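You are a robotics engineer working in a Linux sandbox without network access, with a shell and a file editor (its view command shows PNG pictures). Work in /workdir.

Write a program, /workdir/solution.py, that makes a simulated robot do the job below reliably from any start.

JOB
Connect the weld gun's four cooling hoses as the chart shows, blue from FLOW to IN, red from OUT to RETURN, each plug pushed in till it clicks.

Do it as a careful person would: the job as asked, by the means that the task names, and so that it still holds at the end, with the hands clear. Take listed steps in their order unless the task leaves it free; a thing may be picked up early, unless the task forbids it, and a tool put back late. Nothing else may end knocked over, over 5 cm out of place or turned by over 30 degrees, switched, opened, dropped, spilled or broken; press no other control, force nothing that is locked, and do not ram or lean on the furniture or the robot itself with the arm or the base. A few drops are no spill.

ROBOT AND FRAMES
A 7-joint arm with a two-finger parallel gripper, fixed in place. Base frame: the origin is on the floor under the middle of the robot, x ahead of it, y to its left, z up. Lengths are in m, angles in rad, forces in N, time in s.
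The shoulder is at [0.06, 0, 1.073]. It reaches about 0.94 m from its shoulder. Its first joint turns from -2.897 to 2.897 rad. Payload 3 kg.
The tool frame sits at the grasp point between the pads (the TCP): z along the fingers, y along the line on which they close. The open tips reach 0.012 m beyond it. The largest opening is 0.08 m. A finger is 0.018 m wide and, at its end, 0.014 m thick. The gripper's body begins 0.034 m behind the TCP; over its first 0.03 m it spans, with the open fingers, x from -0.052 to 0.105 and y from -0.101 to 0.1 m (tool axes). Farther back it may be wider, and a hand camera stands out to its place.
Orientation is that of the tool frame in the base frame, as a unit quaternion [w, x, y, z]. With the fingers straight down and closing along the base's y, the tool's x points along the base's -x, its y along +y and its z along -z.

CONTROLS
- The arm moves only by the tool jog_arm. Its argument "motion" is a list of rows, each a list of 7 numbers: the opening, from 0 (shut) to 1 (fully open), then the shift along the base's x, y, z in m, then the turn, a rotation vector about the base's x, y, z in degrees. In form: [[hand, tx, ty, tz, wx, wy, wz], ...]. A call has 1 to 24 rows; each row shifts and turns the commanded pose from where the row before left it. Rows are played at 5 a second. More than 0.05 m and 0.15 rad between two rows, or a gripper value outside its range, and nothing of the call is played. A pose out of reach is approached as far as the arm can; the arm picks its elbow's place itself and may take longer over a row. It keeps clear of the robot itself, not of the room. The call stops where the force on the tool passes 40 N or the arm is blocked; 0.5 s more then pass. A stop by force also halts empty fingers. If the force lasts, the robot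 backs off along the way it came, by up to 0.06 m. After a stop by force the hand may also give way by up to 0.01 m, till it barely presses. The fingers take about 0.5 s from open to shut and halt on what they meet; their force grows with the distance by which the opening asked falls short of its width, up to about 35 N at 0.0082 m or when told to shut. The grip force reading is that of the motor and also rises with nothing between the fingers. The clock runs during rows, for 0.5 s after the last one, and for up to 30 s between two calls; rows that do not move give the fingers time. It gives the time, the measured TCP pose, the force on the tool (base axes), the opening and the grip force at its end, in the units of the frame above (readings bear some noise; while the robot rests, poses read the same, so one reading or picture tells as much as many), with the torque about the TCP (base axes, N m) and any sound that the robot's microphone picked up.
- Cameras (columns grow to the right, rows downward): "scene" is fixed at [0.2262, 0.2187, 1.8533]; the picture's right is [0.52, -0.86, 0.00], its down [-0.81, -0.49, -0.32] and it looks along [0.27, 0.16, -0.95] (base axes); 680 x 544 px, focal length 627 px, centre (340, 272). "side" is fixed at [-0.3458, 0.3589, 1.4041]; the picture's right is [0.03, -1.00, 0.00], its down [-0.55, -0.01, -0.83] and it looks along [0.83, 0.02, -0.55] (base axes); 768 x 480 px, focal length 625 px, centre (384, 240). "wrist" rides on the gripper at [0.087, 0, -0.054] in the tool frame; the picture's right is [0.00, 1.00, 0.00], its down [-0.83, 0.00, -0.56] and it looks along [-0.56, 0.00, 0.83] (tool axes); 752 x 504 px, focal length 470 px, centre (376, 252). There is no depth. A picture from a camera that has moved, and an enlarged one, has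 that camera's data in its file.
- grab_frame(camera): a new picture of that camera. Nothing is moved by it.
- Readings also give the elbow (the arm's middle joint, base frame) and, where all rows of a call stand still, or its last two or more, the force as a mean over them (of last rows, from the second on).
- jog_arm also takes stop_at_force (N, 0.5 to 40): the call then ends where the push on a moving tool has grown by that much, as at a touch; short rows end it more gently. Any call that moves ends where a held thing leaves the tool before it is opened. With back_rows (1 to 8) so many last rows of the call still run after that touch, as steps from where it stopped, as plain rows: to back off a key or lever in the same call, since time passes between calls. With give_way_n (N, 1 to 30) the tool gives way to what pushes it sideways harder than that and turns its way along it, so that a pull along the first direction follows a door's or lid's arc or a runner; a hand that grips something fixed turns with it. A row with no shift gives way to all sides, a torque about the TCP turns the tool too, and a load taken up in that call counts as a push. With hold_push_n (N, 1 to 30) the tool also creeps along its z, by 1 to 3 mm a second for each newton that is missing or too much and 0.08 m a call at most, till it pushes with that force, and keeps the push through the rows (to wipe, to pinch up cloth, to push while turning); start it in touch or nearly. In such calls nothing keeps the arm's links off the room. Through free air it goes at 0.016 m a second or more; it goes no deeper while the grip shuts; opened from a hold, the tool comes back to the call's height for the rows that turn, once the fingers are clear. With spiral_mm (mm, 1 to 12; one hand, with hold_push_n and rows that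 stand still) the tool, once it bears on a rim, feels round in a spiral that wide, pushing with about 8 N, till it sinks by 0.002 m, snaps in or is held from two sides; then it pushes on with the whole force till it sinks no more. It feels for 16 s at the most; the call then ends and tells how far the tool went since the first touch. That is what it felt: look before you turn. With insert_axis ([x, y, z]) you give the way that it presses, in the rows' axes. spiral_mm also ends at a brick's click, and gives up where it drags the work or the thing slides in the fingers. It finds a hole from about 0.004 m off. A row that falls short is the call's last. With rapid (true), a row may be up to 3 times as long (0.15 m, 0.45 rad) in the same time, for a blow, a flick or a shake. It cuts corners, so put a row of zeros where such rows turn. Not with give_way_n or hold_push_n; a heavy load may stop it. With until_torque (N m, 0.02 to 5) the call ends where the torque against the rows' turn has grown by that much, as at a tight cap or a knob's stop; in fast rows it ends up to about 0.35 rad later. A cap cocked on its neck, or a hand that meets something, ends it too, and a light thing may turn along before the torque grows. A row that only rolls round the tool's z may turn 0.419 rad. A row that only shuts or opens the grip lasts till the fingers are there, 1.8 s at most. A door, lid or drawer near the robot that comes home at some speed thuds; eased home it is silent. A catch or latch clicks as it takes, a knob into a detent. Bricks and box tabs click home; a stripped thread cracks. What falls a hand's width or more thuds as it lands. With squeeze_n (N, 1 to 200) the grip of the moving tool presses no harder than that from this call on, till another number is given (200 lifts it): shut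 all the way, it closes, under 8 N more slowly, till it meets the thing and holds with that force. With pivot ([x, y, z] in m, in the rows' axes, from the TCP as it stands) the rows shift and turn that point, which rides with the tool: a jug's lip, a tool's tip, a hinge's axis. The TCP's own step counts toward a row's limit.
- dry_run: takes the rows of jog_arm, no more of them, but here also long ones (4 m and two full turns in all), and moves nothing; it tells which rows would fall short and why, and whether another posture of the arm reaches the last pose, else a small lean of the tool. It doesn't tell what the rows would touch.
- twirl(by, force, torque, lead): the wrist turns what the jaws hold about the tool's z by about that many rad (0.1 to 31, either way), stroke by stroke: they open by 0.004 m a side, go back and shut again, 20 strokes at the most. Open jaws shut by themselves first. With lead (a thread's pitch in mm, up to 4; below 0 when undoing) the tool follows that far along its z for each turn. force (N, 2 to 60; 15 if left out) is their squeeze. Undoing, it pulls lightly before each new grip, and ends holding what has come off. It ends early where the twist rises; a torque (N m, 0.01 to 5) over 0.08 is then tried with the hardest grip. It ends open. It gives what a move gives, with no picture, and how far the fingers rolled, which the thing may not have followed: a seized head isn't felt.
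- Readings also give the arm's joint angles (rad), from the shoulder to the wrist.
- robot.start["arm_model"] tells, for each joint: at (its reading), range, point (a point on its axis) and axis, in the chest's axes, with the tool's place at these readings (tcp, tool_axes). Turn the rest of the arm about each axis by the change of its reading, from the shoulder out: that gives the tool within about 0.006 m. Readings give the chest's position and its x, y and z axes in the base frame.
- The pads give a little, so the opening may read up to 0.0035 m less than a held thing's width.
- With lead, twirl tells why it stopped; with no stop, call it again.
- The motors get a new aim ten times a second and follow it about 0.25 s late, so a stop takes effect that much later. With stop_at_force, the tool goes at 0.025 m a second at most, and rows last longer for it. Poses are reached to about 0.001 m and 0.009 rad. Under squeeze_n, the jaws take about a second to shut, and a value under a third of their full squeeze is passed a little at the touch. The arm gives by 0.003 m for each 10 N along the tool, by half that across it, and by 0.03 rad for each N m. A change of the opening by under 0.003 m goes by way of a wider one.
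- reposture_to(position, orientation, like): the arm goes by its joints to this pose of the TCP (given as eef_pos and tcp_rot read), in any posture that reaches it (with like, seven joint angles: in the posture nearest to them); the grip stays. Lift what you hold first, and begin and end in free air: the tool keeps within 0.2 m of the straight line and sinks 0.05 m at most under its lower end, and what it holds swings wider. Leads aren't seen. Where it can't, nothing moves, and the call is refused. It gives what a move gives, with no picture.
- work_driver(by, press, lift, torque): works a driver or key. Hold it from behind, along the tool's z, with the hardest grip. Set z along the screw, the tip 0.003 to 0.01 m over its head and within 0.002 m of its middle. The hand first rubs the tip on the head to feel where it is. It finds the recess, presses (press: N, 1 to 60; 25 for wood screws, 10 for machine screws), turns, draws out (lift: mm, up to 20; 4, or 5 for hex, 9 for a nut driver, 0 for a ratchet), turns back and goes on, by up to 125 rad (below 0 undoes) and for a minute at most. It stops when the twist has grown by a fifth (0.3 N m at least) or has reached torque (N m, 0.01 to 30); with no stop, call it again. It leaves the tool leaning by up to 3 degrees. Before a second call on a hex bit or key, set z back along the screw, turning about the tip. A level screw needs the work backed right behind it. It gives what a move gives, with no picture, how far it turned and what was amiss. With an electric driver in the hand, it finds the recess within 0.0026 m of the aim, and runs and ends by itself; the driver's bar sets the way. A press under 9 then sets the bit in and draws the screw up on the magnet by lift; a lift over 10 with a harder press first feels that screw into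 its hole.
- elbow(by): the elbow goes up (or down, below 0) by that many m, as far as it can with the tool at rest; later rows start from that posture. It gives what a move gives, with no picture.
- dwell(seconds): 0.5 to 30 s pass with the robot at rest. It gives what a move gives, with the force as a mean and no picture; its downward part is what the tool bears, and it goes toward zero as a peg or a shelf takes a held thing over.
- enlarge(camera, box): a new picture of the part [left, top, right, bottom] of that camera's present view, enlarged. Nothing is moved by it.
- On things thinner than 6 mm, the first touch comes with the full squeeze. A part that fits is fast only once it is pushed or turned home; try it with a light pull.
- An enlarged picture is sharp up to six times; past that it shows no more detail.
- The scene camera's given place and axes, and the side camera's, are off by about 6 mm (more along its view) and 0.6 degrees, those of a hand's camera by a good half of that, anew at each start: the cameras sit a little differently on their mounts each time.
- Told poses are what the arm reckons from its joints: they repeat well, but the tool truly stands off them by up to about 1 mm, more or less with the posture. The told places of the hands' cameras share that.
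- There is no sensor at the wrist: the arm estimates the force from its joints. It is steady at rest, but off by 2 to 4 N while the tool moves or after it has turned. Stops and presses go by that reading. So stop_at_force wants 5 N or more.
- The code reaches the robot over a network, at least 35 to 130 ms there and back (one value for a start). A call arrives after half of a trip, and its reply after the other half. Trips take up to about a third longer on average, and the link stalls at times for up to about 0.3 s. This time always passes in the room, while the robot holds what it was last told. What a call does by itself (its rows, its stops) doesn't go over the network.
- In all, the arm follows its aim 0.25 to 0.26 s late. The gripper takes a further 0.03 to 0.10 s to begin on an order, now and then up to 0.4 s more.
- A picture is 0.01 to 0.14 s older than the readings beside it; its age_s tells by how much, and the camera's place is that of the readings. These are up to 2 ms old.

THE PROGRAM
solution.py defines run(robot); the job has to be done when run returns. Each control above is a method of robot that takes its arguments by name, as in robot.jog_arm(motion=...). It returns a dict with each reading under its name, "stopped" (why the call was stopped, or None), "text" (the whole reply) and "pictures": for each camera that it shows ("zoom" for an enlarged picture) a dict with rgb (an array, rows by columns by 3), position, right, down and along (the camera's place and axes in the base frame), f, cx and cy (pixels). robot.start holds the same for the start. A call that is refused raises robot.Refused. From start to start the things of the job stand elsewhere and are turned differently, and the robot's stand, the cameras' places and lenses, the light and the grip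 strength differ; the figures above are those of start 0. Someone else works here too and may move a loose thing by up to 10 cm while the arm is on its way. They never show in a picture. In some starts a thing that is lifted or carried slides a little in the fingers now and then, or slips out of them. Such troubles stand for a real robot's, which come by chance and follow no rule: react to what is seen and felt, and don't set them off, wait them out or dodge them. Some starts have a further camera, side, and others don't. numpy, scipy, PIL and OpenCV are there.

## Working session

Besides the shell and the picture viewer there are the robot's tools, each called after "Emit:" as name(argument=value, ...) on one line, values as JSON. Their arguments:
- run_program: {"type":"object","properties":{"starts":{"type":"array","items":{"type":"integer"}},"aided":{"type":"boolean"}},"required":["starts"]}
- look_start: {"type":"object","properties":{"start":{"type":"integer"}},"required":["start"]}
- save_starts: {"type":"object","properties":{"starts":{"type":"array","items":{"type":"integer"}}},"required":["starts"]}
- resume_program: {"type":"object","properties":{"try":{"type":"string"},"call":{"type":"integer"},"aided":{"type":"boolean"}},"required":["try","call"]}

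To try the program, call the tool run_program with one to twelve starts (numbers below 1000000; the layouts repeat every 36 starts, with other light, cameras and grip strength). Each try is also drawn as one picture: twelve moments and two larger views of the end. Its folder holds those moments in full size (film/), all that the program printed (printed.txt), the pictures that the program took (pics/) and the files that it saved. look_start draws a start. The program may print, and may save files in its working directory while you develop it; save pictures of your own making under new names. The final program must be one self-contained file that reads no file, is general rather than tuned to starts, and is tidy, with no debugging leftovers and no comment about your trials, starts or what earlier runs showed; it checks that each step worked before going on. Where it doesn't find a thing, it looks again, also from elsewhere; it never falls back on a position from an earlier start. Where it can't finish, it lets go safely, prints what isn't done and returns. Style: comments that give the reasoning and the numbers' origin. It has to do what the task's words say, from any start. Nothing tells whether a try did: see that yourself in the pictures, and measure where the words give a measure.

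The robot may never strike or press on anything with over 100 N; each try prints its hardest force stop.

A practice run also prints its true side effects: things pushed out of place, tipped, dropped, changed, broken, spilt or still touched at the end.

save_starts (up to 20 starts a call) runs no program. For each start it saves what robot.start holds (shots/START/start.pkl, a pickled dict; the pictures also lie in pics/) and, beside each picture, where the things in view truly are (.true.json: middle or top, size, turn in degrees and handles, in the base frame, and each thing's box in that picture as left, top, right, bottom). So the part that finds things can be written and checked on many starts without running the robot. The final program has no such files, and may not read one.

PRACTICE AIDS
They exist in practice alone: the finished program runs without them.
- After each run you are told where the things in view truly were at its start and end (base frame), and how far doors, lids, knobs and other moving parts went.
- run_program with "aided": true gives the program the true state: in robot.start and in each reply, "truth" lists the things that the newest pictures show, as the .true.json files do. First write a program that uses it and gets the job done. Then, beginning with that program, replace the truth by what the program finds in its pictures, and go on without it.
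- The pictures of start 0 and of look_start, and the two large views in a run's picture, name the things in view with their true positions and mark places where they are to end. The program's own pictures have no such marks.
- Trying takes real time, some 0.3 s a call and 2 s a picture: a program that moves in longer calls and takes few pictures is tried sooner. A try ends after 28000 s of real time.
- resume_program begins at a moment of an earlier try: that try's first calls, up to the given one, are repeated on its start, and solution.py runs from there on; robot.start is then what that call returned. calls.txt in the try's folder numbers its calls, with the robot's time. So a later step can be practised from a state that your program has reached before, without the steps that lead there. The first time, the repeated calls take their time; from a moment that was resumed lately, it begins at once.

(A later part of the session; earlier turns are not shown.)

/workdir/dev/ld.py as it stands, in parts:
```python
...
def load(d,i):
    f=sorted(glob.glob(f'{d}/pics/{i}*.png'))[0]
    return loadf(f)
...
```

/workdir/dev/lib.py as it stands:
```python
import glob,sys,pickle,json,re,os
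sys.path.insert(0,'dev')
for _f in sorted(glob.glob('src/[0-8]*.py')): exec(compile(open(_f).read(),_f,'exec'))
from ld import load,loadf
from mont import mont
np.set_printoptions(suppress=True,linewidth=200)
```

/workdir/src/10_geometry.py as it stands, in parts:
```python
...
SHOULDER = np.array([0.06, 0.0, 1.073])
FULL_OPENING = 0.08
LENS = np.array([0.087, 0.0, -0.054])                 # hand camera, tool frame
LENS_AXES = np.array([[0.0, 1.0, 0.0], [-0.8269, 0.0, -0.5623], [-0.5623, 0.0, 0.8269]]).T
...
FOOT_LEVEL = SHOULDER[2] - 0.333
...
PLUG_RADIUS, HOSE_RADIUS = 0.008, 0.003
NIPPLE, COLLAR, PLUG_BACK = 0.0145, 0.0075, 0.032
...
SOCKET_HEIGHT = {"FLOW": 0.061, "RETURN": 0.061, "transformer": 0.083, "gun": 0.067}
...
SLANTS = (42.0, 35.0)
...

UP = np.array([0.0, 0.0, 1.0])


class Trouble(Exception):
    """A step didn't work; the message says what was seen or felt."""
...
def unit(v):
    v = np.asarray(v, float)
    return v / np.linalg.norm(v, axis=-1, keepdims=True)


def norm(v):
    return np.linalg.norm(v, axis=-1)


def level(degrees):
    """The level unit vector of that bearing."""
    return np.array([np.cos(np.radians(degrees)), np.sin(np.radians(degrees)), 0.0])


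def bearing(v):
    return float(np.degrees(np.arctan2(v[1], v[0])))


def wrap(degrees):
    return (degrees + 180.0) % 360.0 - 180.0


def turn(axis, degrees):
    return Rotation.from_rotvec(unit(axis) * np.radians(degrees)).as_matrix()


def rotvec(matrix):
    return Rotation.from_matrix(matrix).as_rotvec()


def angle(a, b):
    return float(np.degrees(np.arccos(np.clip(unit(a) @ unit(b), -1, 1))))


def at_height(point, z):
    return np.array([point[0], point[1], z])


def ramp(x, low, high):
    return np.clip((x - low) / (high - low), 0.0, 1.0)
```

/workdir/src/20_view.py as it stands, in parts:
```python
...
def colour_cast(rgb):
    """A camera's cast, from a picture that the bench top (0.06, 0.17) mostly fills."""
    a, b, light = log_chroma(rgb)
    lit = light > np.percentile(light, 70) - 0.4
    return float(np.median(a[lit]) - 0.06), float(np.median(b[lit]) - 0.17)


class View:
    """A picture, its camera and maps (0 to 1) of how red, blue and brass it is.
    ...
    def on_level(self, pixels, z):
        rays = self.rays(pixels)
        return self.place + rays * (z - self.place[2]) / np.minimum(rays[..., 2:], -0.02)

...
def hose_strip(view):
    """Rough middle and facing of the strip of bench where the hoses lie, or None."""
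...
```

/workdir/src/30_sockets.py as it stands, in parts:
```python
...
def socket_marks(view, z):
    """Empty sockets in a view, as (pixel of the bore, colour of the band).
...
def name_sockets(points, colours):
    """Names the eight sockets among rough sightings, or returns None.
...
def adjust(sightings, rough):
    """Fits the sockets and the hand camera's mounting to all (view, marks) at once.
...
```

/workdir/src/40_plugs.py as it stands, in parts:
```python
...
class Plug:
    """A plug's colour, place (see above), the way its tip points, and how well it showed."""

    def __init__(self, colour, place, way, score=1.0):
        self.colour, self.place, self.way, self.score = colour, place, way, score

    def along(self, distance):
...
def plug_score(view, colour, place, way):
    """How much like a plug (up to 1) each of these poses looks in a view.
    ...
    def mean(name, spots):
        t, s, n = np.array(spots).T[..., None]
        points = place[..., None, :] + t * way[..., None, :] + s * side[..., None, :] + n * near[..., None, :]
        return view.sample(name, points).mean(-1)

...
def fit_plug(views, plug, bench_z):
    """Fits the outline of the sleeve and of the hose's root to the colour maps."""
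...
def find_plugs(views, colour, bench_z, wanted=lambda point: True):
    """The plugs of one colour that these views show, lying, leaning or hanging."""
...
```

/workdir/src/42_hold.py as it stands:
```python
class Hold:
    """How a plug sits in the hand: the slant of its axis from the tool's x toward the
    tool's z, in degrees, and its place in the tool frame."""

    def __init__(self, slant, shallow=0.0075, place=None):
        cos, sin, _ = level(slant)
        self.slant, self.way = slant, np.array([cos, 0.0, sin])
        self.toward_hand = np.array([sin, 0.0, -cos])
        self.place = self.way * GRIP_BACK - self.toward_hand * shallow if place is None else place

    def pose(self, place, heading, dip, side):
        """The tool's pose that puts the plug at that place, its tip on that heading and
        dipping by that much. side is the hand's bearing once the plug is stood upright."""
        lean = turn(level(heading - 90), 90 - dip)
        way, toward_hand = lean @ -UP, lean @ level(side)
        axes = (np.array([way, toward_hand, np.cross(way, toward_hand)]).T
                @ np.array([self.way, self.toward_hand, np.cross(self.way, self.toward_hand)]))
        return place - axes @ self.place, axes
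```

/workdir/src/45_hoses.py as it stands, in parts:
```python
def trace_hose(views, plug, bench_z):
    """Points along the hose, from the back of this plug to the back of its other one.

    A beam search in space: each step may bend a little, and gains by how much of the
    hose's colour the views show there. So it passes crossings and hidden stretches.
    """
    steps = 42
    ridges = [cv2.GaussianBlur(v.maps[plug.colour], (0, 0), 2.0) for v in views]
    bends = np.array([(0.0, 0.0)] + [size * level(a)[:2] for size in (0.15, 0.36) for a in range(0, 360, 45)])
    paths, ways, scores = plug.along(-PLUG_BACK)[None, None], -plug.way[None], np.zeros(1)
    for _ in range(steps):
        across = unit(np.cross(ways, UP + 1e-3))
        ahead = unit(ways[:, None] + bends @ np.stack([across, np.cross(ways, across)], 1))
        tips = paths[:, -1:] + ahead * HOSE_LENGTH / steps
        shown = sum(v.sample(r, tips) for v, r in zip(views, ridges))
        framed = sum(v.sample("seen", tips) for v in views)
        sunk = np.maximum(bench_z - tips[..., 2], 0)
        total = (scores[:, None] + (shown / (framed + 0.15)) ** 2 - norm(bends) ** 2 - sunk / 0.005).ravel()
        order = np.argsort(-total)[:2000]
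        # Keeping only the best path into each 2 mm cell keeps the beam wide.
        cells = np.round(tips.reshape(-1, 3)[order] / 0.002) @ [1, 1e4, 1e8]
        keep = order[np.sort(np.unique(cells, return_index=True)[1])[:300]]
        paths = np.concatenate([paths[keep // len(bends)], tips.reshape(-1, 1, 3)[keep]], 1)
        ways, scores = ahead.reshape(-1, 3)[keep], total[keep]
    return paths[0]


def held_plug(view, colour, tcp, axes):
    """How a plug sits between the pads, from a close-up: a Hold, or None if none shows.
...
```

View /workdir/dev/v.png

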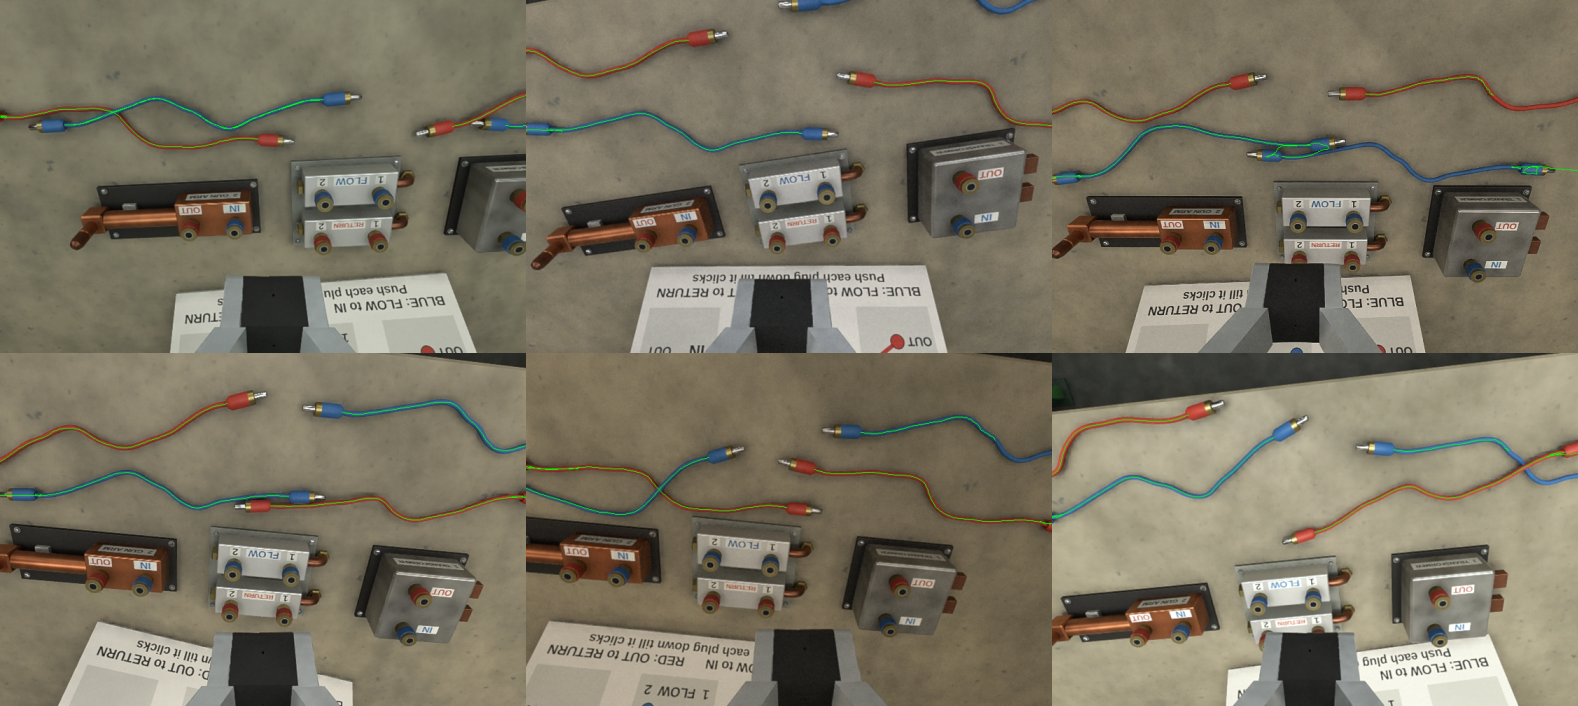

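```bash
cd /workdir && python3 - <<'E'
f='/workdir/src/45_hoses.py';s=open(f).read()
s=s.replace("""    ridges = [cv2.GaussianBlur(v.maps[plug.colour], (0, 0), 2.0) for v in views]
""","""    # A hose is about 5 px wide in these views; a plug's wider patch counts for less.
    ridges = [np.maximum(1.5 * cv2.GaussianBlur(m, (0, 0), 1.3) - cv2.GaussianBlur(m, (0, 0), 5.0), 0)
              for m in (v.maps[plug.colour] for v in views)]
""")
open(f,'w').write(s)
E
cat > src/50_arm.py <<'E'
# ----------------------------------------------------------------------- arm
class Arm:
    """The robot's controls, in terms of poses: (place of the TCP, tool axes as columns)."""

    def __init__(self, robot):
        self.robot, self.reading = robot, robot.start
        self.opening = min(robot.start["width"], FULL_OPENING)
        self.heard = ""

    @property
    def place(self):
        return np.array(self.reading["eef_pos"], float)

    @property
    def axes(self):
        return Rotation.from_quat(np.roll(self.reading["tcp_rot"], -1)).as_matrix()

    def call(self, control, **arguments):
        reply = getattr(self.robot, control)(**arguments)
        self.reading = {**self.reading, **reply}
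        self.heard += str(reply.get("heard") or "")
        dev_reply(control, reply)  #DEV
        return reply

    def rows(self, poses, step, swing):
        rows, place, axes = [], self.place, self.axes
        for next_place, next_axes in poses:
            shift, twist = next_place - place, np.degrees(rotvec(next_axes @ axes.T))
            count = int(max(norm(shift) / step, norm(twist) / swing)) + 1
            rows += [[self.opening / FULL_OPENING, *(shift / count).tolist(), *(twist / count).tolist()]] * count
            place, axes = next_place, next_axes
        return rows

    def still(self, count):
        return [[self.opening / FULL_OPENING] + [0.0] * 6] * count

    def move(self, *poses, step=0.04):
        """Goes through the poses, by that many m a row, and settles at the last."""
        rows = self.rows(poses, step, 8.0) + self.still(1)
        for first in range(0, len(rows), 24):
            reply = self.call("jog_arm", motion=rows[first:first + 24])
            if reply["stopped"]:
                raise Trouble("a move was cut short: " + reply["stopped"])

    def feel_to(self, pose):
        """Goes slowly toward the pose and ends at a touch; tells how far short it ended."""
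        self.call("jog_arm", motion=self.rows([pose], 0.003, 8.0)[:24], stop_at_force=7)
        return norm(self.place - pose[0])

    def is_at(self, pose):
        return norm(self.place - pose[0]) < 0.005 and norm(rotvec(self.axes @ pose[1].T)) < 0.05

    def reaches(self, poses):
        reply = self.call("dry_run", motion=self.rows(poses, 4.0, 360.0))
        return "would fall short" not in reply["text"]

    def grip(self, opening):
        self.opening = opening
        return self.call("jog_arm", motion=self.still(2))["width"]

    def picture(self, camera="wrist"):
        return self.call("grab_frame", camera=camera)["pictures"][camera]

    def square_up(self, toward, z):
        """Takes a plain posture, elbow up and fingers down, at that height and toward a point.

        Rows let the elbow drift, so each piece of work begins from here.
        """
        facing = bearing(toward - SHOULDER)
        place = at_height(SHOULDER + 0.45 * level(facing), z)
        axes = np.array([-level(facing), level(facing + 90), -UP]).T
        try:
            self.call("reposture_to", position=place.tolist(),
                      orientation=np.roll(Rotation.from_matrix(axes).as_quat(), 1).tolist(),
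                      like=[float(np.radians(facing)), -0.2, 0.0, 2.3, 0.0, 0.9, 0.0])
        except self.robot.Refused:
            self.move((place, axes))


E
cat > src/60_bench.py <<'E'
# --------------------------------------------------------------------- bench
# The units, measured in close-ups, as boxes (left, right, front, back, height) about the
# middle of each unit's sockets.
UNIT_BOXES = {
    ("FLOW 1", "RETURN 2"): [(-0.058, 0.058, -0.058, 0.044, 0.037),       # blocks
                             (-0.094, -0.058, -0.048, 0.034, 0.026),      # supply pipes
                             (-0.068, 0.068, -0.068, 0.056, 0.005)],      # plate
    ("transformer IN", "transformer OUT"): [(-0.079, 0.030, -0.053, 0.053, 0.060),     # case
                                            (-0.102, -0.079, -0.040, 0.030, 0.035),    # lugs
                                            (-0.090, 0.040, -0.064, 0.060, 0.005)],    # plate
    ("gun IN", "gun OUT"): [(-0.047, 0.047, -0.026, 0.018, 0.043),        # block
                            (0.047, 0.176, -0.013, 0.013, 0.040),         # tube
                            (0.154, 0.172, -0.011, 0.007, 0.082),         # electrode
                            (-0.057, 0.158, -0.040, 0.036, 0.005)]}       # plate


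def hand_boxes(opening):
    """The hand as boxes (low corner, high corner) in the tool frame, fingertips first."""
    y = opening / 2
    return np.array([((-0.009, y, -0.010), (0.009, y + 0.014, 0.012)),
                     ((-0.009, -y - 0.014, -0.010), (0.009, -y, 0.012)),
                     ((-0.011, y, -0.037), (0.011, y + 0.026, -0.010)),          # fingers' roots
                     ((-0.011, -y - 0.026, -0.037), (0.011, -y, -0.010)),
                     ((-0.020, -0.102, -0.060), (0.020, 0.102, -0.036)),         # body
                     ((-0.030, -0.102, -0.105), (0.030, 0.102, -0.060)),
                     ((-0.052, -0.015, -0.090), (-0.020, 0.015, -0.051)),        # box at its back
                     ((0.020, -0.013, -0.090), (0.109, 0.013, -0.066)),          # camera and stalk
                     ((0.076, -0.013, -0.066), (0.100, 0.013, -0.054)),
                     ((-0.065, -0.065, -0.260), (0.065, 0.065, -0.105))])        # wrist


def box_bottoms(pose, boxes):
    upward = pose[1][2]
    return pose[0][2] + np.minimum(boxes[:, 0] * upward, boxes[:, 1] * upward).sum(1)


def gap(pose, boxes, balls):
    """Least distance from the hand's boxes to balls (x, y, z, radius); below 0 they overlap."""
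    local = (balls[:, :3] - pose[0]) @ pose[1]
    near = norm(local) < 0.28
    beyond = np.maximum(boxes[:, :1] - local[near], local[near] - boxes[:, 1:])
    distance = norm(np.maximum(beyond, 0)) + np.minimum(beyond.max(-1), 0)
    return np.min(distance - balls[near, 3], initial=1.0)


def as_balls(points, radius):
    points = np.reshape(points, (-1, 3))
    return np.c_[points, np.full(len(points), radius)]


class Bench:
    """The sockets, the bench's height and directions, and what stands fixed on it."""

    def __init__(self, sockets):
        self.sockets = sockets
        self.z = float(np.mean([p[2] - SOCKET_HEIGHT[n.split()[0]] for n, p in sockets.items()]))
        self.front = bearing(sockets["FLOW 2"] + sockets["RETURN 2"] - sockets["FLOW 1"] - sockets["RETURN 1"]) - 90
        self.right, self.ahead = level(self.front + 90), -level(self.front)
        self.middle = at_height((sockets["FLOW 1"] + sockets["RETURN 2"]) / 2, self.z)
        axes, points = np.array([self.right, self.ahead, UP]), []
        for (one, other), boxes in UNIT_BOXES.items():
            for left, right, front, back, height in boxes:
                spans = (np.linspace(a, b, int((b - a) / 0.015) + 2) for a, b in ((left, right), (front, back)))
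                grid = np.array(list(itertools.product(*spans, np.arange(height, 0, -0.022))))
                points.append(at_height((sockets[one] + sockets[other]) / 2, self.z) + grid @ axes)
        # The chart stands 0.07 or more behind the manifold and leans back by about 1 in 2.
        points.append([self.point(u, 0.07 + 0.5 * h, h)
                       for u in np.arange(-0.28, 0.29, 0.02) for h in np.arange(0.03, 0.28, 0.02)])
        self.fixed = np.vstack([as_balls(np.vstack(points), 0.0),
                                as_balls([p - UP * d for p in sockets.values() for d in (0.008, 0.018)], 0.0135)])

    def point(self, rightward, ahead, height=0.0):
        return self.middle + rightward * self.right + ahead * self.ahead + height * UP

    def by_front(self, degrees):
        """The bearing, counted so that a swing between two such passes the bench's front."""
        return self.front + wrap(degrees - self.front)

    def crowding(self, poses, opening, plugs):
        """A cost for taking these poses among those plugs; infinite where the hand would hit.

        Units, chart and seated plugs must be missed. Hoses and loose plugs give way, so
        brushing them only costs, and more so with the fingers, which might pinch them.
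        """
        boxes = hand_boxes(opening)
        bodies = np.linspace(-0.026, 0.006, 5)
        hard = np.vstack([self.fixed, as_balls([p.along(bodies) for p in plugs if p.socket], PLUG_RADIUS)])
        soft = np.vstack([as_balls([p.along(bodies) for p in plugs if not p.socket], PLUG_RADIUS),
                          as_balls([p.hose for p in plugs], HOSE_RADIUS)])
        room = min(min(gap(p, boxes, hard), box_bottoms(p, boxes[2:]).min() - self.z) for p in poses)
        if room < 0.003:
            return np.inf
        return (ramp(-room, -0.015, -0.003)
                + 3.0 * ramp(-min(gap(p, boxes[:2], soft) for p in poses), -0.003, 0.003)
                + 1.5 * ramp(-min(gap(p, boxes[2:], soft) for p in poses), -0.008, 0.02))


E
cat > src/70_job.py <<'E'
# ----------------------------------------------------------------------- job
def between(stances):
    """The stances after the first, with halfway ones, so that no turn is over 180 degrees."""
    return [a + (b - a) * share for a, b in zip(stances, stances[1:]) for share in (0.5, 1.0)]


def stance(place, heading, dip, side):
    """A held plug's place and attitude (see Hold.pose) as one vector, for blending."""
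    return np.r_[place, heading, dip, side]


class Pick:
    """One way to take a plug: the hold, the plug's stance, and the way the hand comes in."""

    def __init__(self, plug, hold, begin):
        self.plug, self.hold, self.begin, self.cost = plug, hold, begin, 0.0
        self.place, self.axes = hold.pose(begin)
        closing = self.axes[:, 1]         # coming in across it, no finger sweeps the plug
        self.way_out = unit(UP - closing * closing[2] + 0.5 * self.axes @ hold.toward_hand)

    def pose(self, off=0.0):
        return self.place + self.way_out * off, self.axes


class Job:
    def __init__(self, robot):
        self.arm = Arm(robot)
        self.cast, self.mount = (0.0, 0.0), np.zeros(6)
        self.bench = None
        self.clicked = set()              # sockets whose plug was heard to click home
        self.views, self.plugs = [], []   # of the latest look round

    # ---- looking
    def look(self, target, offset, facing):
        """A hand-camera picture of the target from that offset, its foot on that bearing."""
        eye = target + offset
        out = at_height(eye - SHOULDER, 0.0)
        eye = eye + unit(out) * (np.clip(norm(out), 0.24, 0.56) - norm(out))      # easy reach
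        along = unit(target - eye)
        right = unit(np.cross(along, np.cross(level(facing + 90), along)))
        axes = np.array([right, np.cross(along, right), along]).T @ LENS_AXES.T
        self.arm.move((eye - axes @ LENS, axes), step=0.048)
        return self.arm.picture()

    def view(self, picture):
        return View(picture, self.cast, self.mount)

    def survey(self):
        """Finds and measures the sockets."""
        scene = self.arm.robot.start["pictures"]["scene"]
        middle, facing = hose_strip(View(scene, colour_cast(scene["rgb"])))
        self.arm.opening = FULL_OPENING
        self.arm.square_up(middle, FOOT_LEVEL + TRAVEL)
        ahead, right = level(facing), level(facing - 90)
        pictures = [self.look(middle + 0.12 * ahead + u * right, 0.40 * UP - 0.2 * ahead, facing)
                    for u in (-0.17, 0.0, 0.17)]
        self.cast = colour_cast(pictures[1]["rgb"])
        z = FOOT_LEVEL + SOCKET_HEIGHT["gun"]
        sightings = [(view, socket_marks(view, z)) for view in map(self.view, pictures)]
        rough = name_sockets([view.on_level(pixel, z) for view, marks in sightings for pixel, _ in marks],
                             [colour for _, marks in sightings for _, colour in marks])
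        if rough is None:
            raise Trouble("the sockets weren't found")
        bench = Bench(rough)
        for u, aside, rise in ((0.1, 55, 58), (-0.1, 55, 58), (0, 0, 42), (-0.1, -55, 58), (0.1, -55, 58)):
            offset = 0.3 * (level(rise)[0] * level(bench.front + aside) + level(rise)[1] * UP)
            view = self.view(self.look(bench.point(u, 0, 0.06), offset, bench.front + aside + 180))
            sightings.append((view, socket_marks(view, z)))
        sockets, self.mount, support = adjust(sightings, rough)
        if support < 3:
            raise Trouble("a socket showed in too few views")
        self.bench = Bench(sockets)
        dev_survey(self, support)  #DEV

    def inspect(self, focus):
        """Adds three views of that spot, then finds the plugs and follows their hoses."""
        bench = self.bench
        for u, v, height in ((-0.16, -0.27, 0.42), (0.0, -0.10, 0.48), (0.16, -0.27, 0.42)):
            offset = bench.point(u, v, height) - bench.middle
            self.views.append(self.view(self.look(focus, offset, bench.front + 180)))
        self.read_views()

    def read_views(self):
        bench = self.bench
        self.plugs = [Plug(colour, bench.sockets[name], -UP, socket=name)
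                      for colour, *names in CHART for name in names if name in self.clicked]
        seated = [p.along(-0.018) for p in self.plugs]
        for colour in ("red", "blue"):
            self.plugs += [p for p in find_plugs(self.views, colour, bench.z)
                           if all(norm(p.along(-0.018) - s) > 0.015 for s in seated)]
        for plug in self.plugs:
            plug.hose = trace_hose(self.views, plug, bench.z)
        dev_plugs(self)  #DEV

    def other_end(self, plug):
        """The plug at the far end of this one's hose, going by the traces both ways."""
        def miss(other):
            return min(norm(a.hose[-8:] - b.along(-PLUG_BACK)).min() for a, b in ((plug, other), (other, plug)))

        return min((p for p in self.plugs if p.colour == plug.colour and p is not plug and miss(p) < 0.03),
                   key=miss, default=None)

    def others(self, plug):
        """The plugs of all hoses but this one's."""
        mate = self.other_end(plug)
        return [p for p in self.plugs if p is not plug and p is not mate]

    # ---- planning
    def pick(self, plug, slant, spin):
        """The Pick with that slant and spin about the plug, or None if the bench forbids it."""
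        place, heading, dip = plug.place, bearing(plug.way), 90 - angle(plug.way, -UP)
        if abs(dip) < 10 and plug.along(-0.018)[2] < self.bench.z + PLUG_RADIUS + 0.003:
            place, dip = at_height(place, self.bench.z + PLUG_RADIUS), 0.0        # it lies flat
        # The last joint's range is centred on the camera 45 degrees off the robot's bearing.
        centre = self.bench.by_front(bearing(SHOULDER - place)) + 45
        begin = stance(place, heading, dip, centre + wrap(heading + spin - centre))
        # Take the plug as deep between the pads as the bench lets the fingertips go.
        hold = Hold(slant, DEEPEST)
        pose = hold.pose(begin)
        sunk = self.bench.z - box_bottoms(pose, hand_boxes(OPEN)[:2]).min()
        shallow = DEEPEST + max(sunk, 0) / max(pose[1][2] @ hold.toward_hand, 0.01)
        return Pick(plug, Hold(slant, shallow), begin) if shallow < SHALLOWEST else None

    def picks(self, plugs):
        """The ways to take any of these plugs that leave the hand room, best first."""
        found = []
        for plug in plugs:
            others = self.others(plug)
            for slant, spin in itertools.product(SLANTS, range(-165, 181, 15)):
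                pick = self.pick(plug, slant, spin)
                if pick is not None and pick.axes[2, 2] < -0.5:
                    pick.cost = (self.bench.crowding([pick.pose(off) for off in (0, 0.02, 0.05, HOVER)], OPEN, others)
                                 + (SLANTS[0] - slant) / 10 + (spin / 90) ** 2)
                    found.append(pick)
        return sorted((p for p in found if p.cost < np.inf), key=lambda p: p.cost)

    def lay_bearing(self, first, second, others):
        """The bearing on which to leave a hose's free end while its other one is in `first`.

        It should lie in the open, in front of the units, and toward the second socket.
        """
        bench = self.bench
        toward = bench.by_front(bearing(bench.sockets[second] - bench.sockets[first]))

        def cost(aim):
            total = abs(aim - toward) / 90
            for stray in (-15, 0, 15):
                place = at_height(bench.sockets[first] + FREE_REACH * level(aim + stray), bench.z + 0.013)
                pose = Hold(SLANTS[0]).pose(stance(place, aim + stray, 45, aim + stray))
                total += min(bench.crowding([pose], OPEN, others), 5) / 3
            return total

        return min(bench.front + np.arange(-60, 61, 10), key=cost)

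    def carry(self, pick, socket, heading, side, height):
        """Stances from the pick to just over the socket, coming in from the hand's side."""
        begin, goal = pick.begin, self.bench.sockets[socket]
        z = self.bench.z + height
        if height == CRANE:               # the hanging end swings by the front, clear of the units
            first, last = (self.bench.by_front(h + 180) - 180 for h in (begin[3], heading))
            back, aside = 0.08, 0.02
        else:
            first, last = (self.bench.by_front(h) for h in (begin[3], heading))
            back, aside = 0.0, 0.06
        return [stance(begin[:3] + pick.way_out * LIFT, first, *begin[4:]),
                stance(at_height(begin[:3] - back * level(first), z), first, 50, begin[5] + (side - begin[5]) / 3),
                stance(at_height(goal + aside * level(side), z), last, 60, side),
                stance(goal + UP * POISE, last, 90, side)]

    def sides(self, pick, hold, socket, heading, height):
        """Bearings from which the hand has room to seat the plug, best first."""
        others, goal = self.others(pick.plug), self.bench.sockets[socket]
        mate = self.other_end(pick.plug)
        if mate is not None and mate.socket:
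            others.append(Plug(mate.colour, mate.place, mate.way, socket=mate.socket))
        found = []
        for side in self.bench.front + np.arange(-110, 111, 10):
            spin = abs(wrap(side - heading))
            if spin > 125:                # the hand would stand in its own hose's way
                continue
            over, poised = self.carry(pick, socket, heading, side, height)[-2:]
            home = hold.pose(stance(goal, 0, 90, side))
            poses = [home, hold.pose(poised), hold.pose((over + poised) / 2), (home[0] + retreat(side) / 2, home[1])]
            cost = (self.bench.crowding(poses, OPEN, others) + 0.5 * (spin / 90) ** 4
                    + 0.3 * (wrap(side - bearing(SHOULDER - goal)) / 90) ** 2)
            if cost < np.inf:
                found.append((cost, side))
        print("   sides", [(round(s - self.bench.front - 90), round(float(c), 2)) for c, s in sorted(found)[:6]])  #DEV
        return [side for _, side in sorted(found)]

    def route(self, pick, hold, socket, heading, height, lead=()):
        """The best carry that the arm can follow after the poses in `lead`, or None."""
        for side in self.sides(pick, hold, socket, heading, height)[:6]:
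            stances = self.carry(pick, socket, heading, side, height)
            beyond = stance(self.bench.sockets[socket] - 0.005 * UP, 0, 90, side)
            if self.arm.reaches([*lead, *map(hold.pose, between(stances) + [beyond])]):
                return stances
        return None

    def way_in(self, pick):
        place, axes = pick.pose(HOVER)
        return [(at_height(place, self.bench.z + TRAVEL), axes), (place, axes)]

    # ---- handling
    def measure_hold(self, colour):
        lens = self.views[-1]
        box = lens.centre + lens.f * np.array([(-0.255, 0.03), (0.255, 0.37)])    # round the pads' tips
        picture = self.arm.call("enlarge", camera="wrist", box=box.astype(int).ravel().tolist())["pictures"]["zoom"]
        hold = held_plug(self.view(picture), colour, self.arm.place, self.arm.axes)
        dev_hold(self, hold)  #DEV
        if hold is None or not GRIPPED[0] < self.arm.reading["width"] < GRIPPED[1]:
            raise Trouble("no plug shows squarely between the pads")
        return hold

    def take(self, pick):
        """Takes the plug, after a last look in case it was moved; returns how it sits."""
        arm, plug = self.arm, pick.plug
        arm.opening = OPEN
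        arm.move(*self.way_in(pick))
        view = self.view(arm.picture())
        plug = fit_plug([view] + [v for v in self.views if plug_score(v, plug.colour, plug.place, plug.way) > 0.5],
                        plug, self.bench.z)
        print("   refit", ((plug.place - pick.plug.place) * 1000).round(1), round(angle(plug.way, pick.plug.way), 1), plug_score(view, plug.colour, plug.place, plug.way))  #DEV
        pick = self.pick(plug, pick.hold.slant, pick.begin[5] - pick.begin[3])
        if pick is None or plug_score(view, plug.colour, plug.place, plug.way) < 0.25:
            raise Trouble("the plug is no longer where it was seen")
        arm.move(pick.pose(0.03), step=0.015)
        if arm.feel_to(pick.pose()) > 0.004:
            raise Trouble("the hand met something on its way to the plug")
        if not GRIPPED[0] < arm.grip(0.0) < GRIPPED[1]:
            raise Trouble("the fingers didn't close on one plug")
        arm.move(pick.pose(LIFT), step=0.015)
        return self.measure_hold(plug.colour)

    def seat(self, colour, socket, side):
        """Stands the held plug over the socket and pushes it in till it clicks."""
        arm, goal = self.arm, self.bench.sockets[socket]
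        for _ in range(3):
            hold = self.measure_hold(colour)
            arm.move(hold.pose(stance(goal + UP * (NIPPLE + 0.004), 0, 90, side)), step=0.005)
            before = arm.heard.count("snap")
            reply = arm.call("jog_arm", motion=arm.still(4), hold_push_n=PUSH, spiral_mm=5, insert_axis=[0, 0, -1])
            proud = (arm.place + arm.axes @ hold.place - goal)[2]
            print("   SEAT", socket, ((arm.place + arm.axes @ hold.place - goal) * 1000).round(1), reply.get("the tool went since the first touch"), reply["force"])  #DEV
            if arm.heard.count("snap") > before:
                self.clicked.add(socket)
                return
            arm.move(hold.pose(stance(goal + UP * POISE, 0, 90, side)), step=0.005)
        raise Trouble("the plug didn't click into " + socket)

    def connect(self, colour, socket, partner):
        """Puts a plug into the socket: the free end of the partner's hose, or a new hose's."""
        arm, bench = self.arm, self.bench
        own = np.sign((bench.sockets[socket] - bench.middle) @ bench.right)
        self.views = []
        half_done = partner in self.clicked
        for u in (0.12 * own, -0.2 * own) if half_done else (0.2 * own, -0.2 * own):
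            focus = bench.point(u, -0.11, 0.03)
            arm.opening = FULL_OPENING
            arm.square_up(focus, bench.z + TRAVEL)
            self.inspect(focus)
            ends = {p.socket: self.other_end(p) for p in self.plugs if p.socket}
            if half_done:
                plugs = [p for p in [ends[partner]] if p is not None and not p.socket]
            else:
                plugs = [p for p in self.plugs if p.colour == colour and not p.socket and p not in ends.values()]
            picks = self.picks(plugs)
            print("   picks", [(self.plugs.index(p.plug), p.hold.slant, round(wrap(p.begin[5] - p.begin[3])), round(float(p.cost), 2)) for p in picks[:8]])  #DEV
            arm.square_up(focus, bench.z + TRAVEL)
            for pick in picks[:8]:
                lead = self.way_in(pick) + [pick.pose(), pick.pose(LIFT)]
                if not arm.reaches(lead):
                    continue
                if half_done:
                    aim = socket, bearing(bench.sockets[socket] - bench.sockets[partner]), SWING
                else:
                    aim = socket, self.lay_bearing(socket, partner, self.others(pick.plug)) + 180, CRANE
                print("   aim heading", round(wrap(aim[1] - bench.front - 90)))  #DEV
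                if self.route(pick, pick.hold, *aim, lead) is None:
                    continue
                hold = self.take(pick)
                stances = self.route(pick, hold, *aim)
                if stances is None:
                    raise Trouble("the plug sits in the hand so that it can't be seated")
                arm.move(*map(hold.pose, between(stances)), step=0.025)
                side = stances[-1][5]
                self.seat(colour, socket, side)
                arm.grip(OPEN)
                arm.move((arm.place + retreat(side), arm.axes), step=0.02)
                self.rise()
                return
        raise Trouble("no plug for %s can be taken" % socket)

    def rise(self):
        self.arm.move((at_height(self.arm.place, self.bench.z + TRAVEL), self.arm.axes), step=0.03)

    def work(self):
        self.survey()
        troubles = 0
        for colour, *names in CHART:
            for socket, partner in (names, names[::-1]):
                while socket not in self.clicked and troubles < 3:
                    print("==", socket, self.arm.reading["time"])  #DEV
                    try:
                        self.connect(colour, socket, partner)
                    except Trouble as trouble:
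                        print(trouble)
                        troubles += 1
                        self.arm.grip(OPEN)
                        self.rise()
        self.views = []
        self.arm.opening = FULL_OPENING
        self.arm.square_up(self.bench.middle, self.bench.z + TRAVEL)
        self.inspect(self.bench.point(0, -0.05, 0.05))
        print("clicked", len(self.clicked), self.arm.heard)


def retreat(side):
    """The open hand's way off a seated plug: out to its own side, from under the hose."""
    return 0.09 * level(side) + 0.05 * UP


def run(robot):
    Job(robot).work()
E
python3 - <<'E'
f='/workdir/src/10_geometry.py';s=open(f).read()
s=s.replace("""
UP = np.array([0.0, 0.0, 1.0])""","""DEEPEST, SHALLOWEST = 0.004, 0.0095                   # the TCP's distance from the plug's axis
OPEN = 0.030                                          # 7 mm to spare on each side of a plug
GRIPPED = (0.0125, 0.0175)                            # the opening on a plug; the pads give
PUSH = 22                                             # N; a plug goes home at about 13

# Heights over the bench. A connected hose arches to about 0.23.
TRAVEL = 0.33                                         # the empty hand
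CRANE = 0.27                                          # a plug whose other end hangs free
SWING = 0.19                                          # a plug whose other end is seated
HOVER, LIFT = 0.10, 0.05                              # off a plug, before and after gripping
POISE = 0.032                                         # a plug over its socket, for measuring
FREE_REACH = 0.21                                     # from a socket to its hose's free end

# What the chart shows, in the order of work. The hand is wide and comes from the front,
# so the RETURN row at the back is done first, and of each hose first the end that won't
# be in the way of the other.
CHART = (("red", "transformer OUT", "RETURN 1"), ("red", "gun OUT", "RETURN 2"),
         ("blue", "FLOW 1", "transformer IN"), ("blue", "FLOW 2", "gun IN"))

UP = np.array([0.0, 0.0, 1.0])""")
open(f,'w').write(s)
f='/workdir/src/42_hold.py';s=open(f).read()
s=s.replace("def pose(self, place, heading, dip, side):","def pose(self, stance):").replace("        lean = turn(","        place, (heading, dip, side) = stance[:3], stance[3:]\n        lean = turn(")
open(f,'w').write(s)
f='/workdir/src/40_plugs.py';s=open(f).read()
s=s.replace("""    def __init__(self, colour, place, way, score=1.0):
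        self.colour, self.place, self.way, self.score = colour, place, way, score
""","""    def __init__(self, colour, place, way, socket=None):
        self.colour, self.place, self.way, self.socket = colour, place, way, socket
        self.score, self.hose = 1.0, np.empty((0, 3))
""")
open(f,'w').write(s)
f='/workdir/src/60_bench.py';s=open(f).read()
s=s.replace("as_balls([p.hose for p in plugs], HOSE_RADIUS)])","*(as_balls(p.hose, HOSE_RADIUS) for p in plugs)])")
open(f,'w').write(s)
E
cat > dev/hooks.py <<'E'


import pickle, time as _time
np.set_printoptions(suppress=True, linewidth=200)
_N = [0]
def dev_reply(control, r):
    _N[0] += 1
    extra = {k: v for k, v in r.items() if k in ('heard',) or 'reach' in k}
    if control == 'dry_run':
        if 'would fall short' in r['text']: print('      dry', _N[0], r['text'][:110].replace('\n', ' '))
    elif (r.get('stopped') and 'sank' not in r['stopped']) or extra:
        print('      call', _N[0], control, (r.get('stopped') or '')[:90], extra, r.get('force'))
    elif control == 'jog_arm' and norm(r['force']) > 7 and not r.get('stopped'):
        print('      call', _N[0], 'force', r['force'])
def uvh(b, p): return (np.array([b.right, b.ahead, UP]) @ (p - b.middle) * 1000).round().astype(int)
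def dev_survey(job, support):
    b = job.bench
    print('survey', b.middle.round(4), round(b.front, 1), (job.mount * 1000).round(1), support, np.round(job.cast, 2))
    pickle.dump((b.sockets, job.mount, job.cast), open('survey.pkl', 'wb'))
_K = [0]
def dev_plugs(job):
    b = job.bench
    _K[0] += 1
    print('  look', _K[0], 'call', _N[0])
    for i, p in enumerate(job.plugs):
        o = job.other_end(p)
        print('    ', i, p.colour, p.socket or '', uvh(b, p.place), 'head %.0f dip %.0f sc %.2f' % (wrap(bearing(p.way) - b.front - 90), 90 - angle(p.way, -UP), p.score), 'end', uvh(b, p.hose[-1]), 'top %.0f' % ((p.hose[:, 2].max() - b.z) * 1000), 'mate', o and job.plugs.index(o))
    if hasattr(job.arm.robot, 'jog_arm'):
        pickle.dump((sorted(job.clicked), [v.told_place for v in job.views], [(p.colour, p.place, p.way, p.socket, p.hose) for p in job.plugs]), open('look%02d.pkl' % _K[0], 'wb'))
def dev_hold(job, h):
    print('   hold', _N[0], h and 'slant %.1f back %.1f shallow %.1f y %.1f res %.2f' % (h.slant, h.place @ h.way * 1000, -h.place @ h.toward_hand * 1000, h.raw[0][1] * 1000, h.raw[1]), job.arm.reading['width'], np.round(job.arm.reading['joint angles'], 1))
E
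cat > dev/build.sh <<'E'
#!/bin/bash
# build.sh [final]
cd /workdir
if [ "$1" = final ]; then cat src/*.py | grep -v '#DEV' > solution.py; else cat src/*.py dev/hooks.py > solution.py; fi
python3 -c "import solution" && wc -l solution.py
E
chmod +x dev/build.sh; dev/build.sh; cat > dev/t10.py <<'E'
exec(open('dev/lib.py').read())
for n in range(38):
    s=pickle.load(open(f'shots/{n}/start.pkl','rb'));p=s['pictures']['scene']
    T={tuple(t['centre']) for f in glob.glob(f'shots/{n}/pics/000_s*.true.json') for t in json.load(open(f))['things'] if 'plug' in t['name']}
    c=np.mean(list(T),0);o=[]
    for cam in ('scene','side'):
        if cam not in s['pictures']: continue
        p=s['pictures'][cam]
        for cast in (colour_cast(p['rgb']),(0,0)):
            r=hose_strip(View(p,cast));o.append(r and (((r[0]-c)[:2]*100).round().tolist(),r[1]))
    print(n,len(T),o)
E
python3 dev/t10.py
```

```text
1043 solution.py
0 8 [([2.0, -1.0], 42), ([1.0, -1.0], 42), ([3.0, -3.0], 42), ([2.0, -4.0], 36)]
1 8 [([-2.0, 2.0], 51), ([-2.0, 2.0], 51), ([-2.0, 1.0], 51), ([-2.0, 1.0], 51)]
2 8 [([1.0, 0.0], 51), ([1.0, 0.0], 51), ([1.0, 1.0], 48), ([1.0, 0.0], 48)]
3 8 [([2.0, 0.0], 51), ([2.0, 1.0], 51), ([6.0, 6.0], 57), ([3.0, 1.0], 54)]
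4 8 [([0.0, 2.0], 51), ([0.0, 2.0], 51), ([0.0, 3.0], 54), ([4.0, -3.0], 63)]
5 8 [([0.0, -1.0], 45), ([1.0, -1.0], 45), ([2.0, 0.0], 48), ([2.0, 0.0], 48)]
6 8 [([2.0, 0.0], 48), ([2.0, 0.0], 48), ([0.0, -1.0], 42), ([-0.0, -1.0], 42)]
7 8 [([1.0, -2.0], 48), ([1.0, -2.0], 48), ([1.0, -1.0], 48), ([1.0, -1.0], 48)]
8 8 [([1.0, -0.0], 39), ([1.0, -0.0], 39), ([2.0, -0.0], 39), ([-6.0, 18.0], 69)]
9 8 [([1.0, -3.0], 42), ([1.0, -3.0], 42), ([2.0, -3.0], 45), ([1.0, -3.0], 45)]
10 8 [([11.0, -10.0], 36), ([11.0, -10.0], 36), ([0.0, -1.0], 45), ([1.0, 0.0], 45)]
11 8 [([6.0, 3.0], 30), ([6.0, 3.0], 30), ([5.0, 1.0], 33), ([1.0, -5.0], 45)]
12 8 [([6.0, -4.0], 57), ([6.0, -5.0], 54), ([2.0, -1.0], 48), ([2.0, -1.0], 48)]
13 8 [([0.0, 3.0], 45), ([-2.0, 5.0], 48), ([-0.0, 1.0], 48), ([-0.0, 2.0], 48)]
14 8 [([-2.0, 0.0], 45), ([-2.0, 0.0], 45), ([-1.0, -0.0], 45), ([-1.0, -0.0], 45)]
15 8 [([-0.0, 0.0], 39), ([-0.0, 0.0], 39), ([2.0, -2.0], 39), ([2.0, -2.0], 39)]
16 8 [([3.0, -2.0], 51), ([4.0, -1.0], 51), ([-1.0, 1.0], 51), ([-1.0, 2.0], 51)]
17 8 [([-0.0, -0.0], 42), ([-0.0, -1.0], 42), ([-1.0, 1.0], 45), ([-1.0, 1.0], 45)]
18 8 [([3.0, -2.0], 42), ([3.0, -3.0], 42), ([1.0, -0.0], 42), ([1.0, -1.0], 42)]
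19 8 [([-0.0, 2.0], 51), ([-0.0, 2.0], 51), ([0.0, 0.0], 54), ([0.0, 0.0], 54)]
20 8 [([-1.0, -3.0], 48), ([-1.0, -2.0], 48), ([0.0, -1.0], 48), ([1.0, -1.0], 48)]
21 8 [([-6.0, 10.0], 45), ([-6.0, 10.0], 45), ([-3.0, 3.0], 48), ([-1.0, 5.0], 45)]
22 8 [([-1.0, -2.0], 36), ([-1.0, -1.0], 36), ([-1.0, 12.0], 57), ([-0.0, 12.0], 57)]
23 8 [([1.0, 3.0], 48), ([1.0, 3.0], 48), ([-1.0, -5.0], 60), ([-1.0, -5.0], 60)]
24 8 [([-5.0, 7.0], 42), ([-4.0, 8.0], 42), ([-2.0, 1.0], 39), ([-2.0, 1.0], 39)]
25 8 [([0.0, 2.0], 39), ([-0.0, 2.0], 39), ([-3.0, 2.0], 42), ([-2.0, 2.0], 42)]
26 8 [([-3.0, -2.0], 36), ([-3.0, -2.0], 36), ([-3.0, -3.0], 42), ([-3.0, -3.0], 42)]
27 8 [([-2.0, 8.0], 45), ([-3.0, 8.0], 45), ([0.0, 0.0], 45), ([0.0, 1.0], 45)]
28 8 [([-1.0, 0.0], 45), ([-1.0, 0.0], 45), ([2.0, -3.0], 54), ([3.0, -3.0], 54)]
29 8 [([2.0, -2.0], 42), ([2.0, -2.0], 42), ([-3.0, 13.0], 57), ([-0.0, 10.0], 54)]
30 8 [([-1.0, 0.0], 39), ([-1.0, 0.0], 42), ([-0.0, -1.0], 39), ([-0.0, -1.0], 39)]
31 8 [([2.0, -1.0], 54), ([2.0, -1.0], 54), ([-1.0, -0.0], 54), ([-1.0, -0.0], 54)]
32 8 [([1.0, -1.0], 48), ([1.0, -1.0], 48), ([0.0, -1.0], 48), ([0.0, -1.0], 48)]
33 8 [([-0.0, 2.0], 42), ([-0.0, 2.0], 42), ([-0.0, 1.0], 42), ([-0.0, 1.0], 42)]
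34 8 [([-1.0, -2.0], 54), ([5.0, 2.0], 36), ([8.0, 1.0], 42), ([8.0, 0.0], 42)]
35 8 [([0.0, -2.0], 48), ([0.0, -2.0], 48), ([-1.0, -3.0], 57), ([-1.0, -2.0], 54)]
36 8 [([-0.0, -1.0], 39), ([-0.0, -1.0], 39), ([1.0, -2.0], 42), ([1.0, -2.0], 42)]
37 8 [([-3.0, 4.0], 51), ([-3.0, 4.0], 51), ([-1.0, 1.0], 51), ([-0.0, 1.0], 51)]
```

Emit:
run_program(starts=[0])

```text
start 0: the program ran to its end; ended at 369 s after 234 calls; force stops 0; side effects: none; picture: runs/008_start0/film.png
truly, at the start (base frame, m): blue hose middle [0.295, 0.593, 0.744]; blue hose plug middle [0.206, 0.751, 0.748], turned -150.0 degrees; blue hose plug middle [0.383, 0.435, 0.748], turned -150.0 degrees; red hose middle [0.359, 0.609, 0.744]; red hose plug middle [0.271, 0.767, 0.748], turned -150.0 degrees; red hose plug middle [0.446, 0.45, 0.748], turned -150.0 degrees; blue hose middle [0.645, 0.28, 0.744]; blue hose plug middle [0.498, 0.385, 0.748], turned -125.0 degrees; blue hose plug middle [0.791, 0.173, 0.748], turned -125.0 degrees; red hose middle [0.692, 0.141, 0.744]; red hose plug middle [0.582, 0.284, 0.748], turned -142.0 degrees; red hose plug middle [0.8, -0.004, 0.748], turned -142.0 degrees
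truly, at the end (base frame, m): blue hose middle [0.548, 0.584, 0.909]; blue hose plug middle [0.521, 0.653, 0.831], turned -175.0 degrees; blue hose plug middle [0.589, 0.499, 0.809], turned 103.0 degrees; red hose middle [0.727, 0.442, 0.897]; red hose plug middle [0.686, 0.494, 0.809], turned -173.0 degrees; red hose plug middle [0.78, 0.351, 0.815], turned 103.0 degrees; blue hose middle [0.718, 0.407, 0.891]; blue hose plug middle [0.74, 0.391, 0.815], turned -126.0 degrees; blue hose plug middle [0.641, 0.448, 0.809], turned 35.0 degrees; red hose middle [0.561, 0.578, 0.91]; red hose plug middle [0.479, 0.61, 0.831], turned 150.0 degrees; red hose plug middle [0.635, 0.544, 0.809], turned 111.0 degrees
 2.8  0.1 -2.5]
      call 199 jog_arm stopped in row 4: it sank and bears again, or is held from two sides; the commanded pose i {'heard': 'snap'} [-3.8, -2.8, 2.5]
   SEAT FLOW 2 [ 2.   1.9 -0.5] [0.0012, 0.0017, -0.014] [-3.8, -2.8, 2.5]
== gun IN 319.6
  look 8 call 209
     0 red transformer OUT [-193  -32   83] head -135 dip 90 sc 1.00 end [ -99 -219  332] top 332 mate None
     1 red RETURN 1 [-36  32  61] head -135 dip 90 sc 1.00 end [ -57 -181  320] top 320 mate None
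     2 red gun OUT [203  -2  67] head -135 dip 90 sc 1.00 end [ 52 129 107] top 208 mate 3
     3 red RETURN 2 [36 32 61] head -135 dip 90 sc 1.00 end [205   0  96] top 209 mate 2
     4 blue FLOW 1 [-36 -32  61] head -135 dip 90 sc 1.00 end [-123  -39    1] top 151 mate 7
     5 blue transformer IN [-193   28   83] head -135 dip 90 sc 1.00 end [ 41 -36  76] top 175 mate 6
     6 blue FLOW 2 [ 36 -32  61] head -135 dip 90 sc 1.00 end [-106  -79   36] top 151 mate 7
     7 blue  [-85 -84  12] head -14 dip 51 sc 0.93 end [ 37 -32  97] top 156 mate 6
   picks [(7, 42.0, -45, 1.82), (7, 35.0, -45, 2.76)]
   aim heading 15
   sides [(-80, 1.92), (-90, 2.03), (-70, 2.13), (-100, 2.76)]
   refit [ 0.1  0.3 -0.5] 0.4 1.0
   hold 219 slant 39.6 back 20.3 shallow 5.2 y -0.6 res 0.65 0.0149 [ 0.9  0.6 -0.2  2.  -1.3  0.1  0.6]
   sides [(-80, 1.82), (-90, 1.84), (-70, 2.06)]
   hold 222 slant 37.4 back 19.4 shallow 7.3 y 0.0 res 0.41 0.0149 [ 0.2  1.2  0.1  0.9 -2.2 -0.5  1.7]
      call 224 jog_arm stopped in row 4: it sank and bears again, or is held from two sides; the commanded pose i {'heard': 'snap'} [-2.5, 0.3, 2.1]
   SEAT gun IN [-0.4  1.1 -0.6] [0.0001, -0.0002, -0.0091] [-2.5, 0.3, 2.1]
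  look 9 call 234
     0 red transformer OUT [-193  -32   83] head -135 dip 90 sc 1.00 end [-36  34  90] top 221 mate 1
     1 red RETURN 1 [-36  32  61] head -135 dip 90 sc 1.00 end [-195  -31  113] top 221 mate 0
     2 red gun OUT [203  -2  67] head -135 dip 90 sc 1.00 end [32 30 92] top 209 mate 3
     3 red RETURN 2 [36 32 61] head -135 dip 90 sc 1.00 end [205   0  99] top 211 mate 2
     4 blue FLOW 1 [-36 -32  61] head -135 dip 90 sc 1.00 end [-194   29  117] top 225 mate 5
     5 blue transformer IN [-193   28   83] head -135 dip 90 sc 1.00 end [-36 -31  96] top 228 mate 4
     6 blue FLOW 2 [ 36 -32  61] head -135 dip 90 sc 1.00 end [210  63  56] top 179 mate 7
     7 blue gun IN [147  -2  67] head -135 dip 90 sc 1.00 end [ 42 -26 113] top 226 mate 6
clicked 8 snapsnapsnapsnapsnapsnapsnapsnap
```

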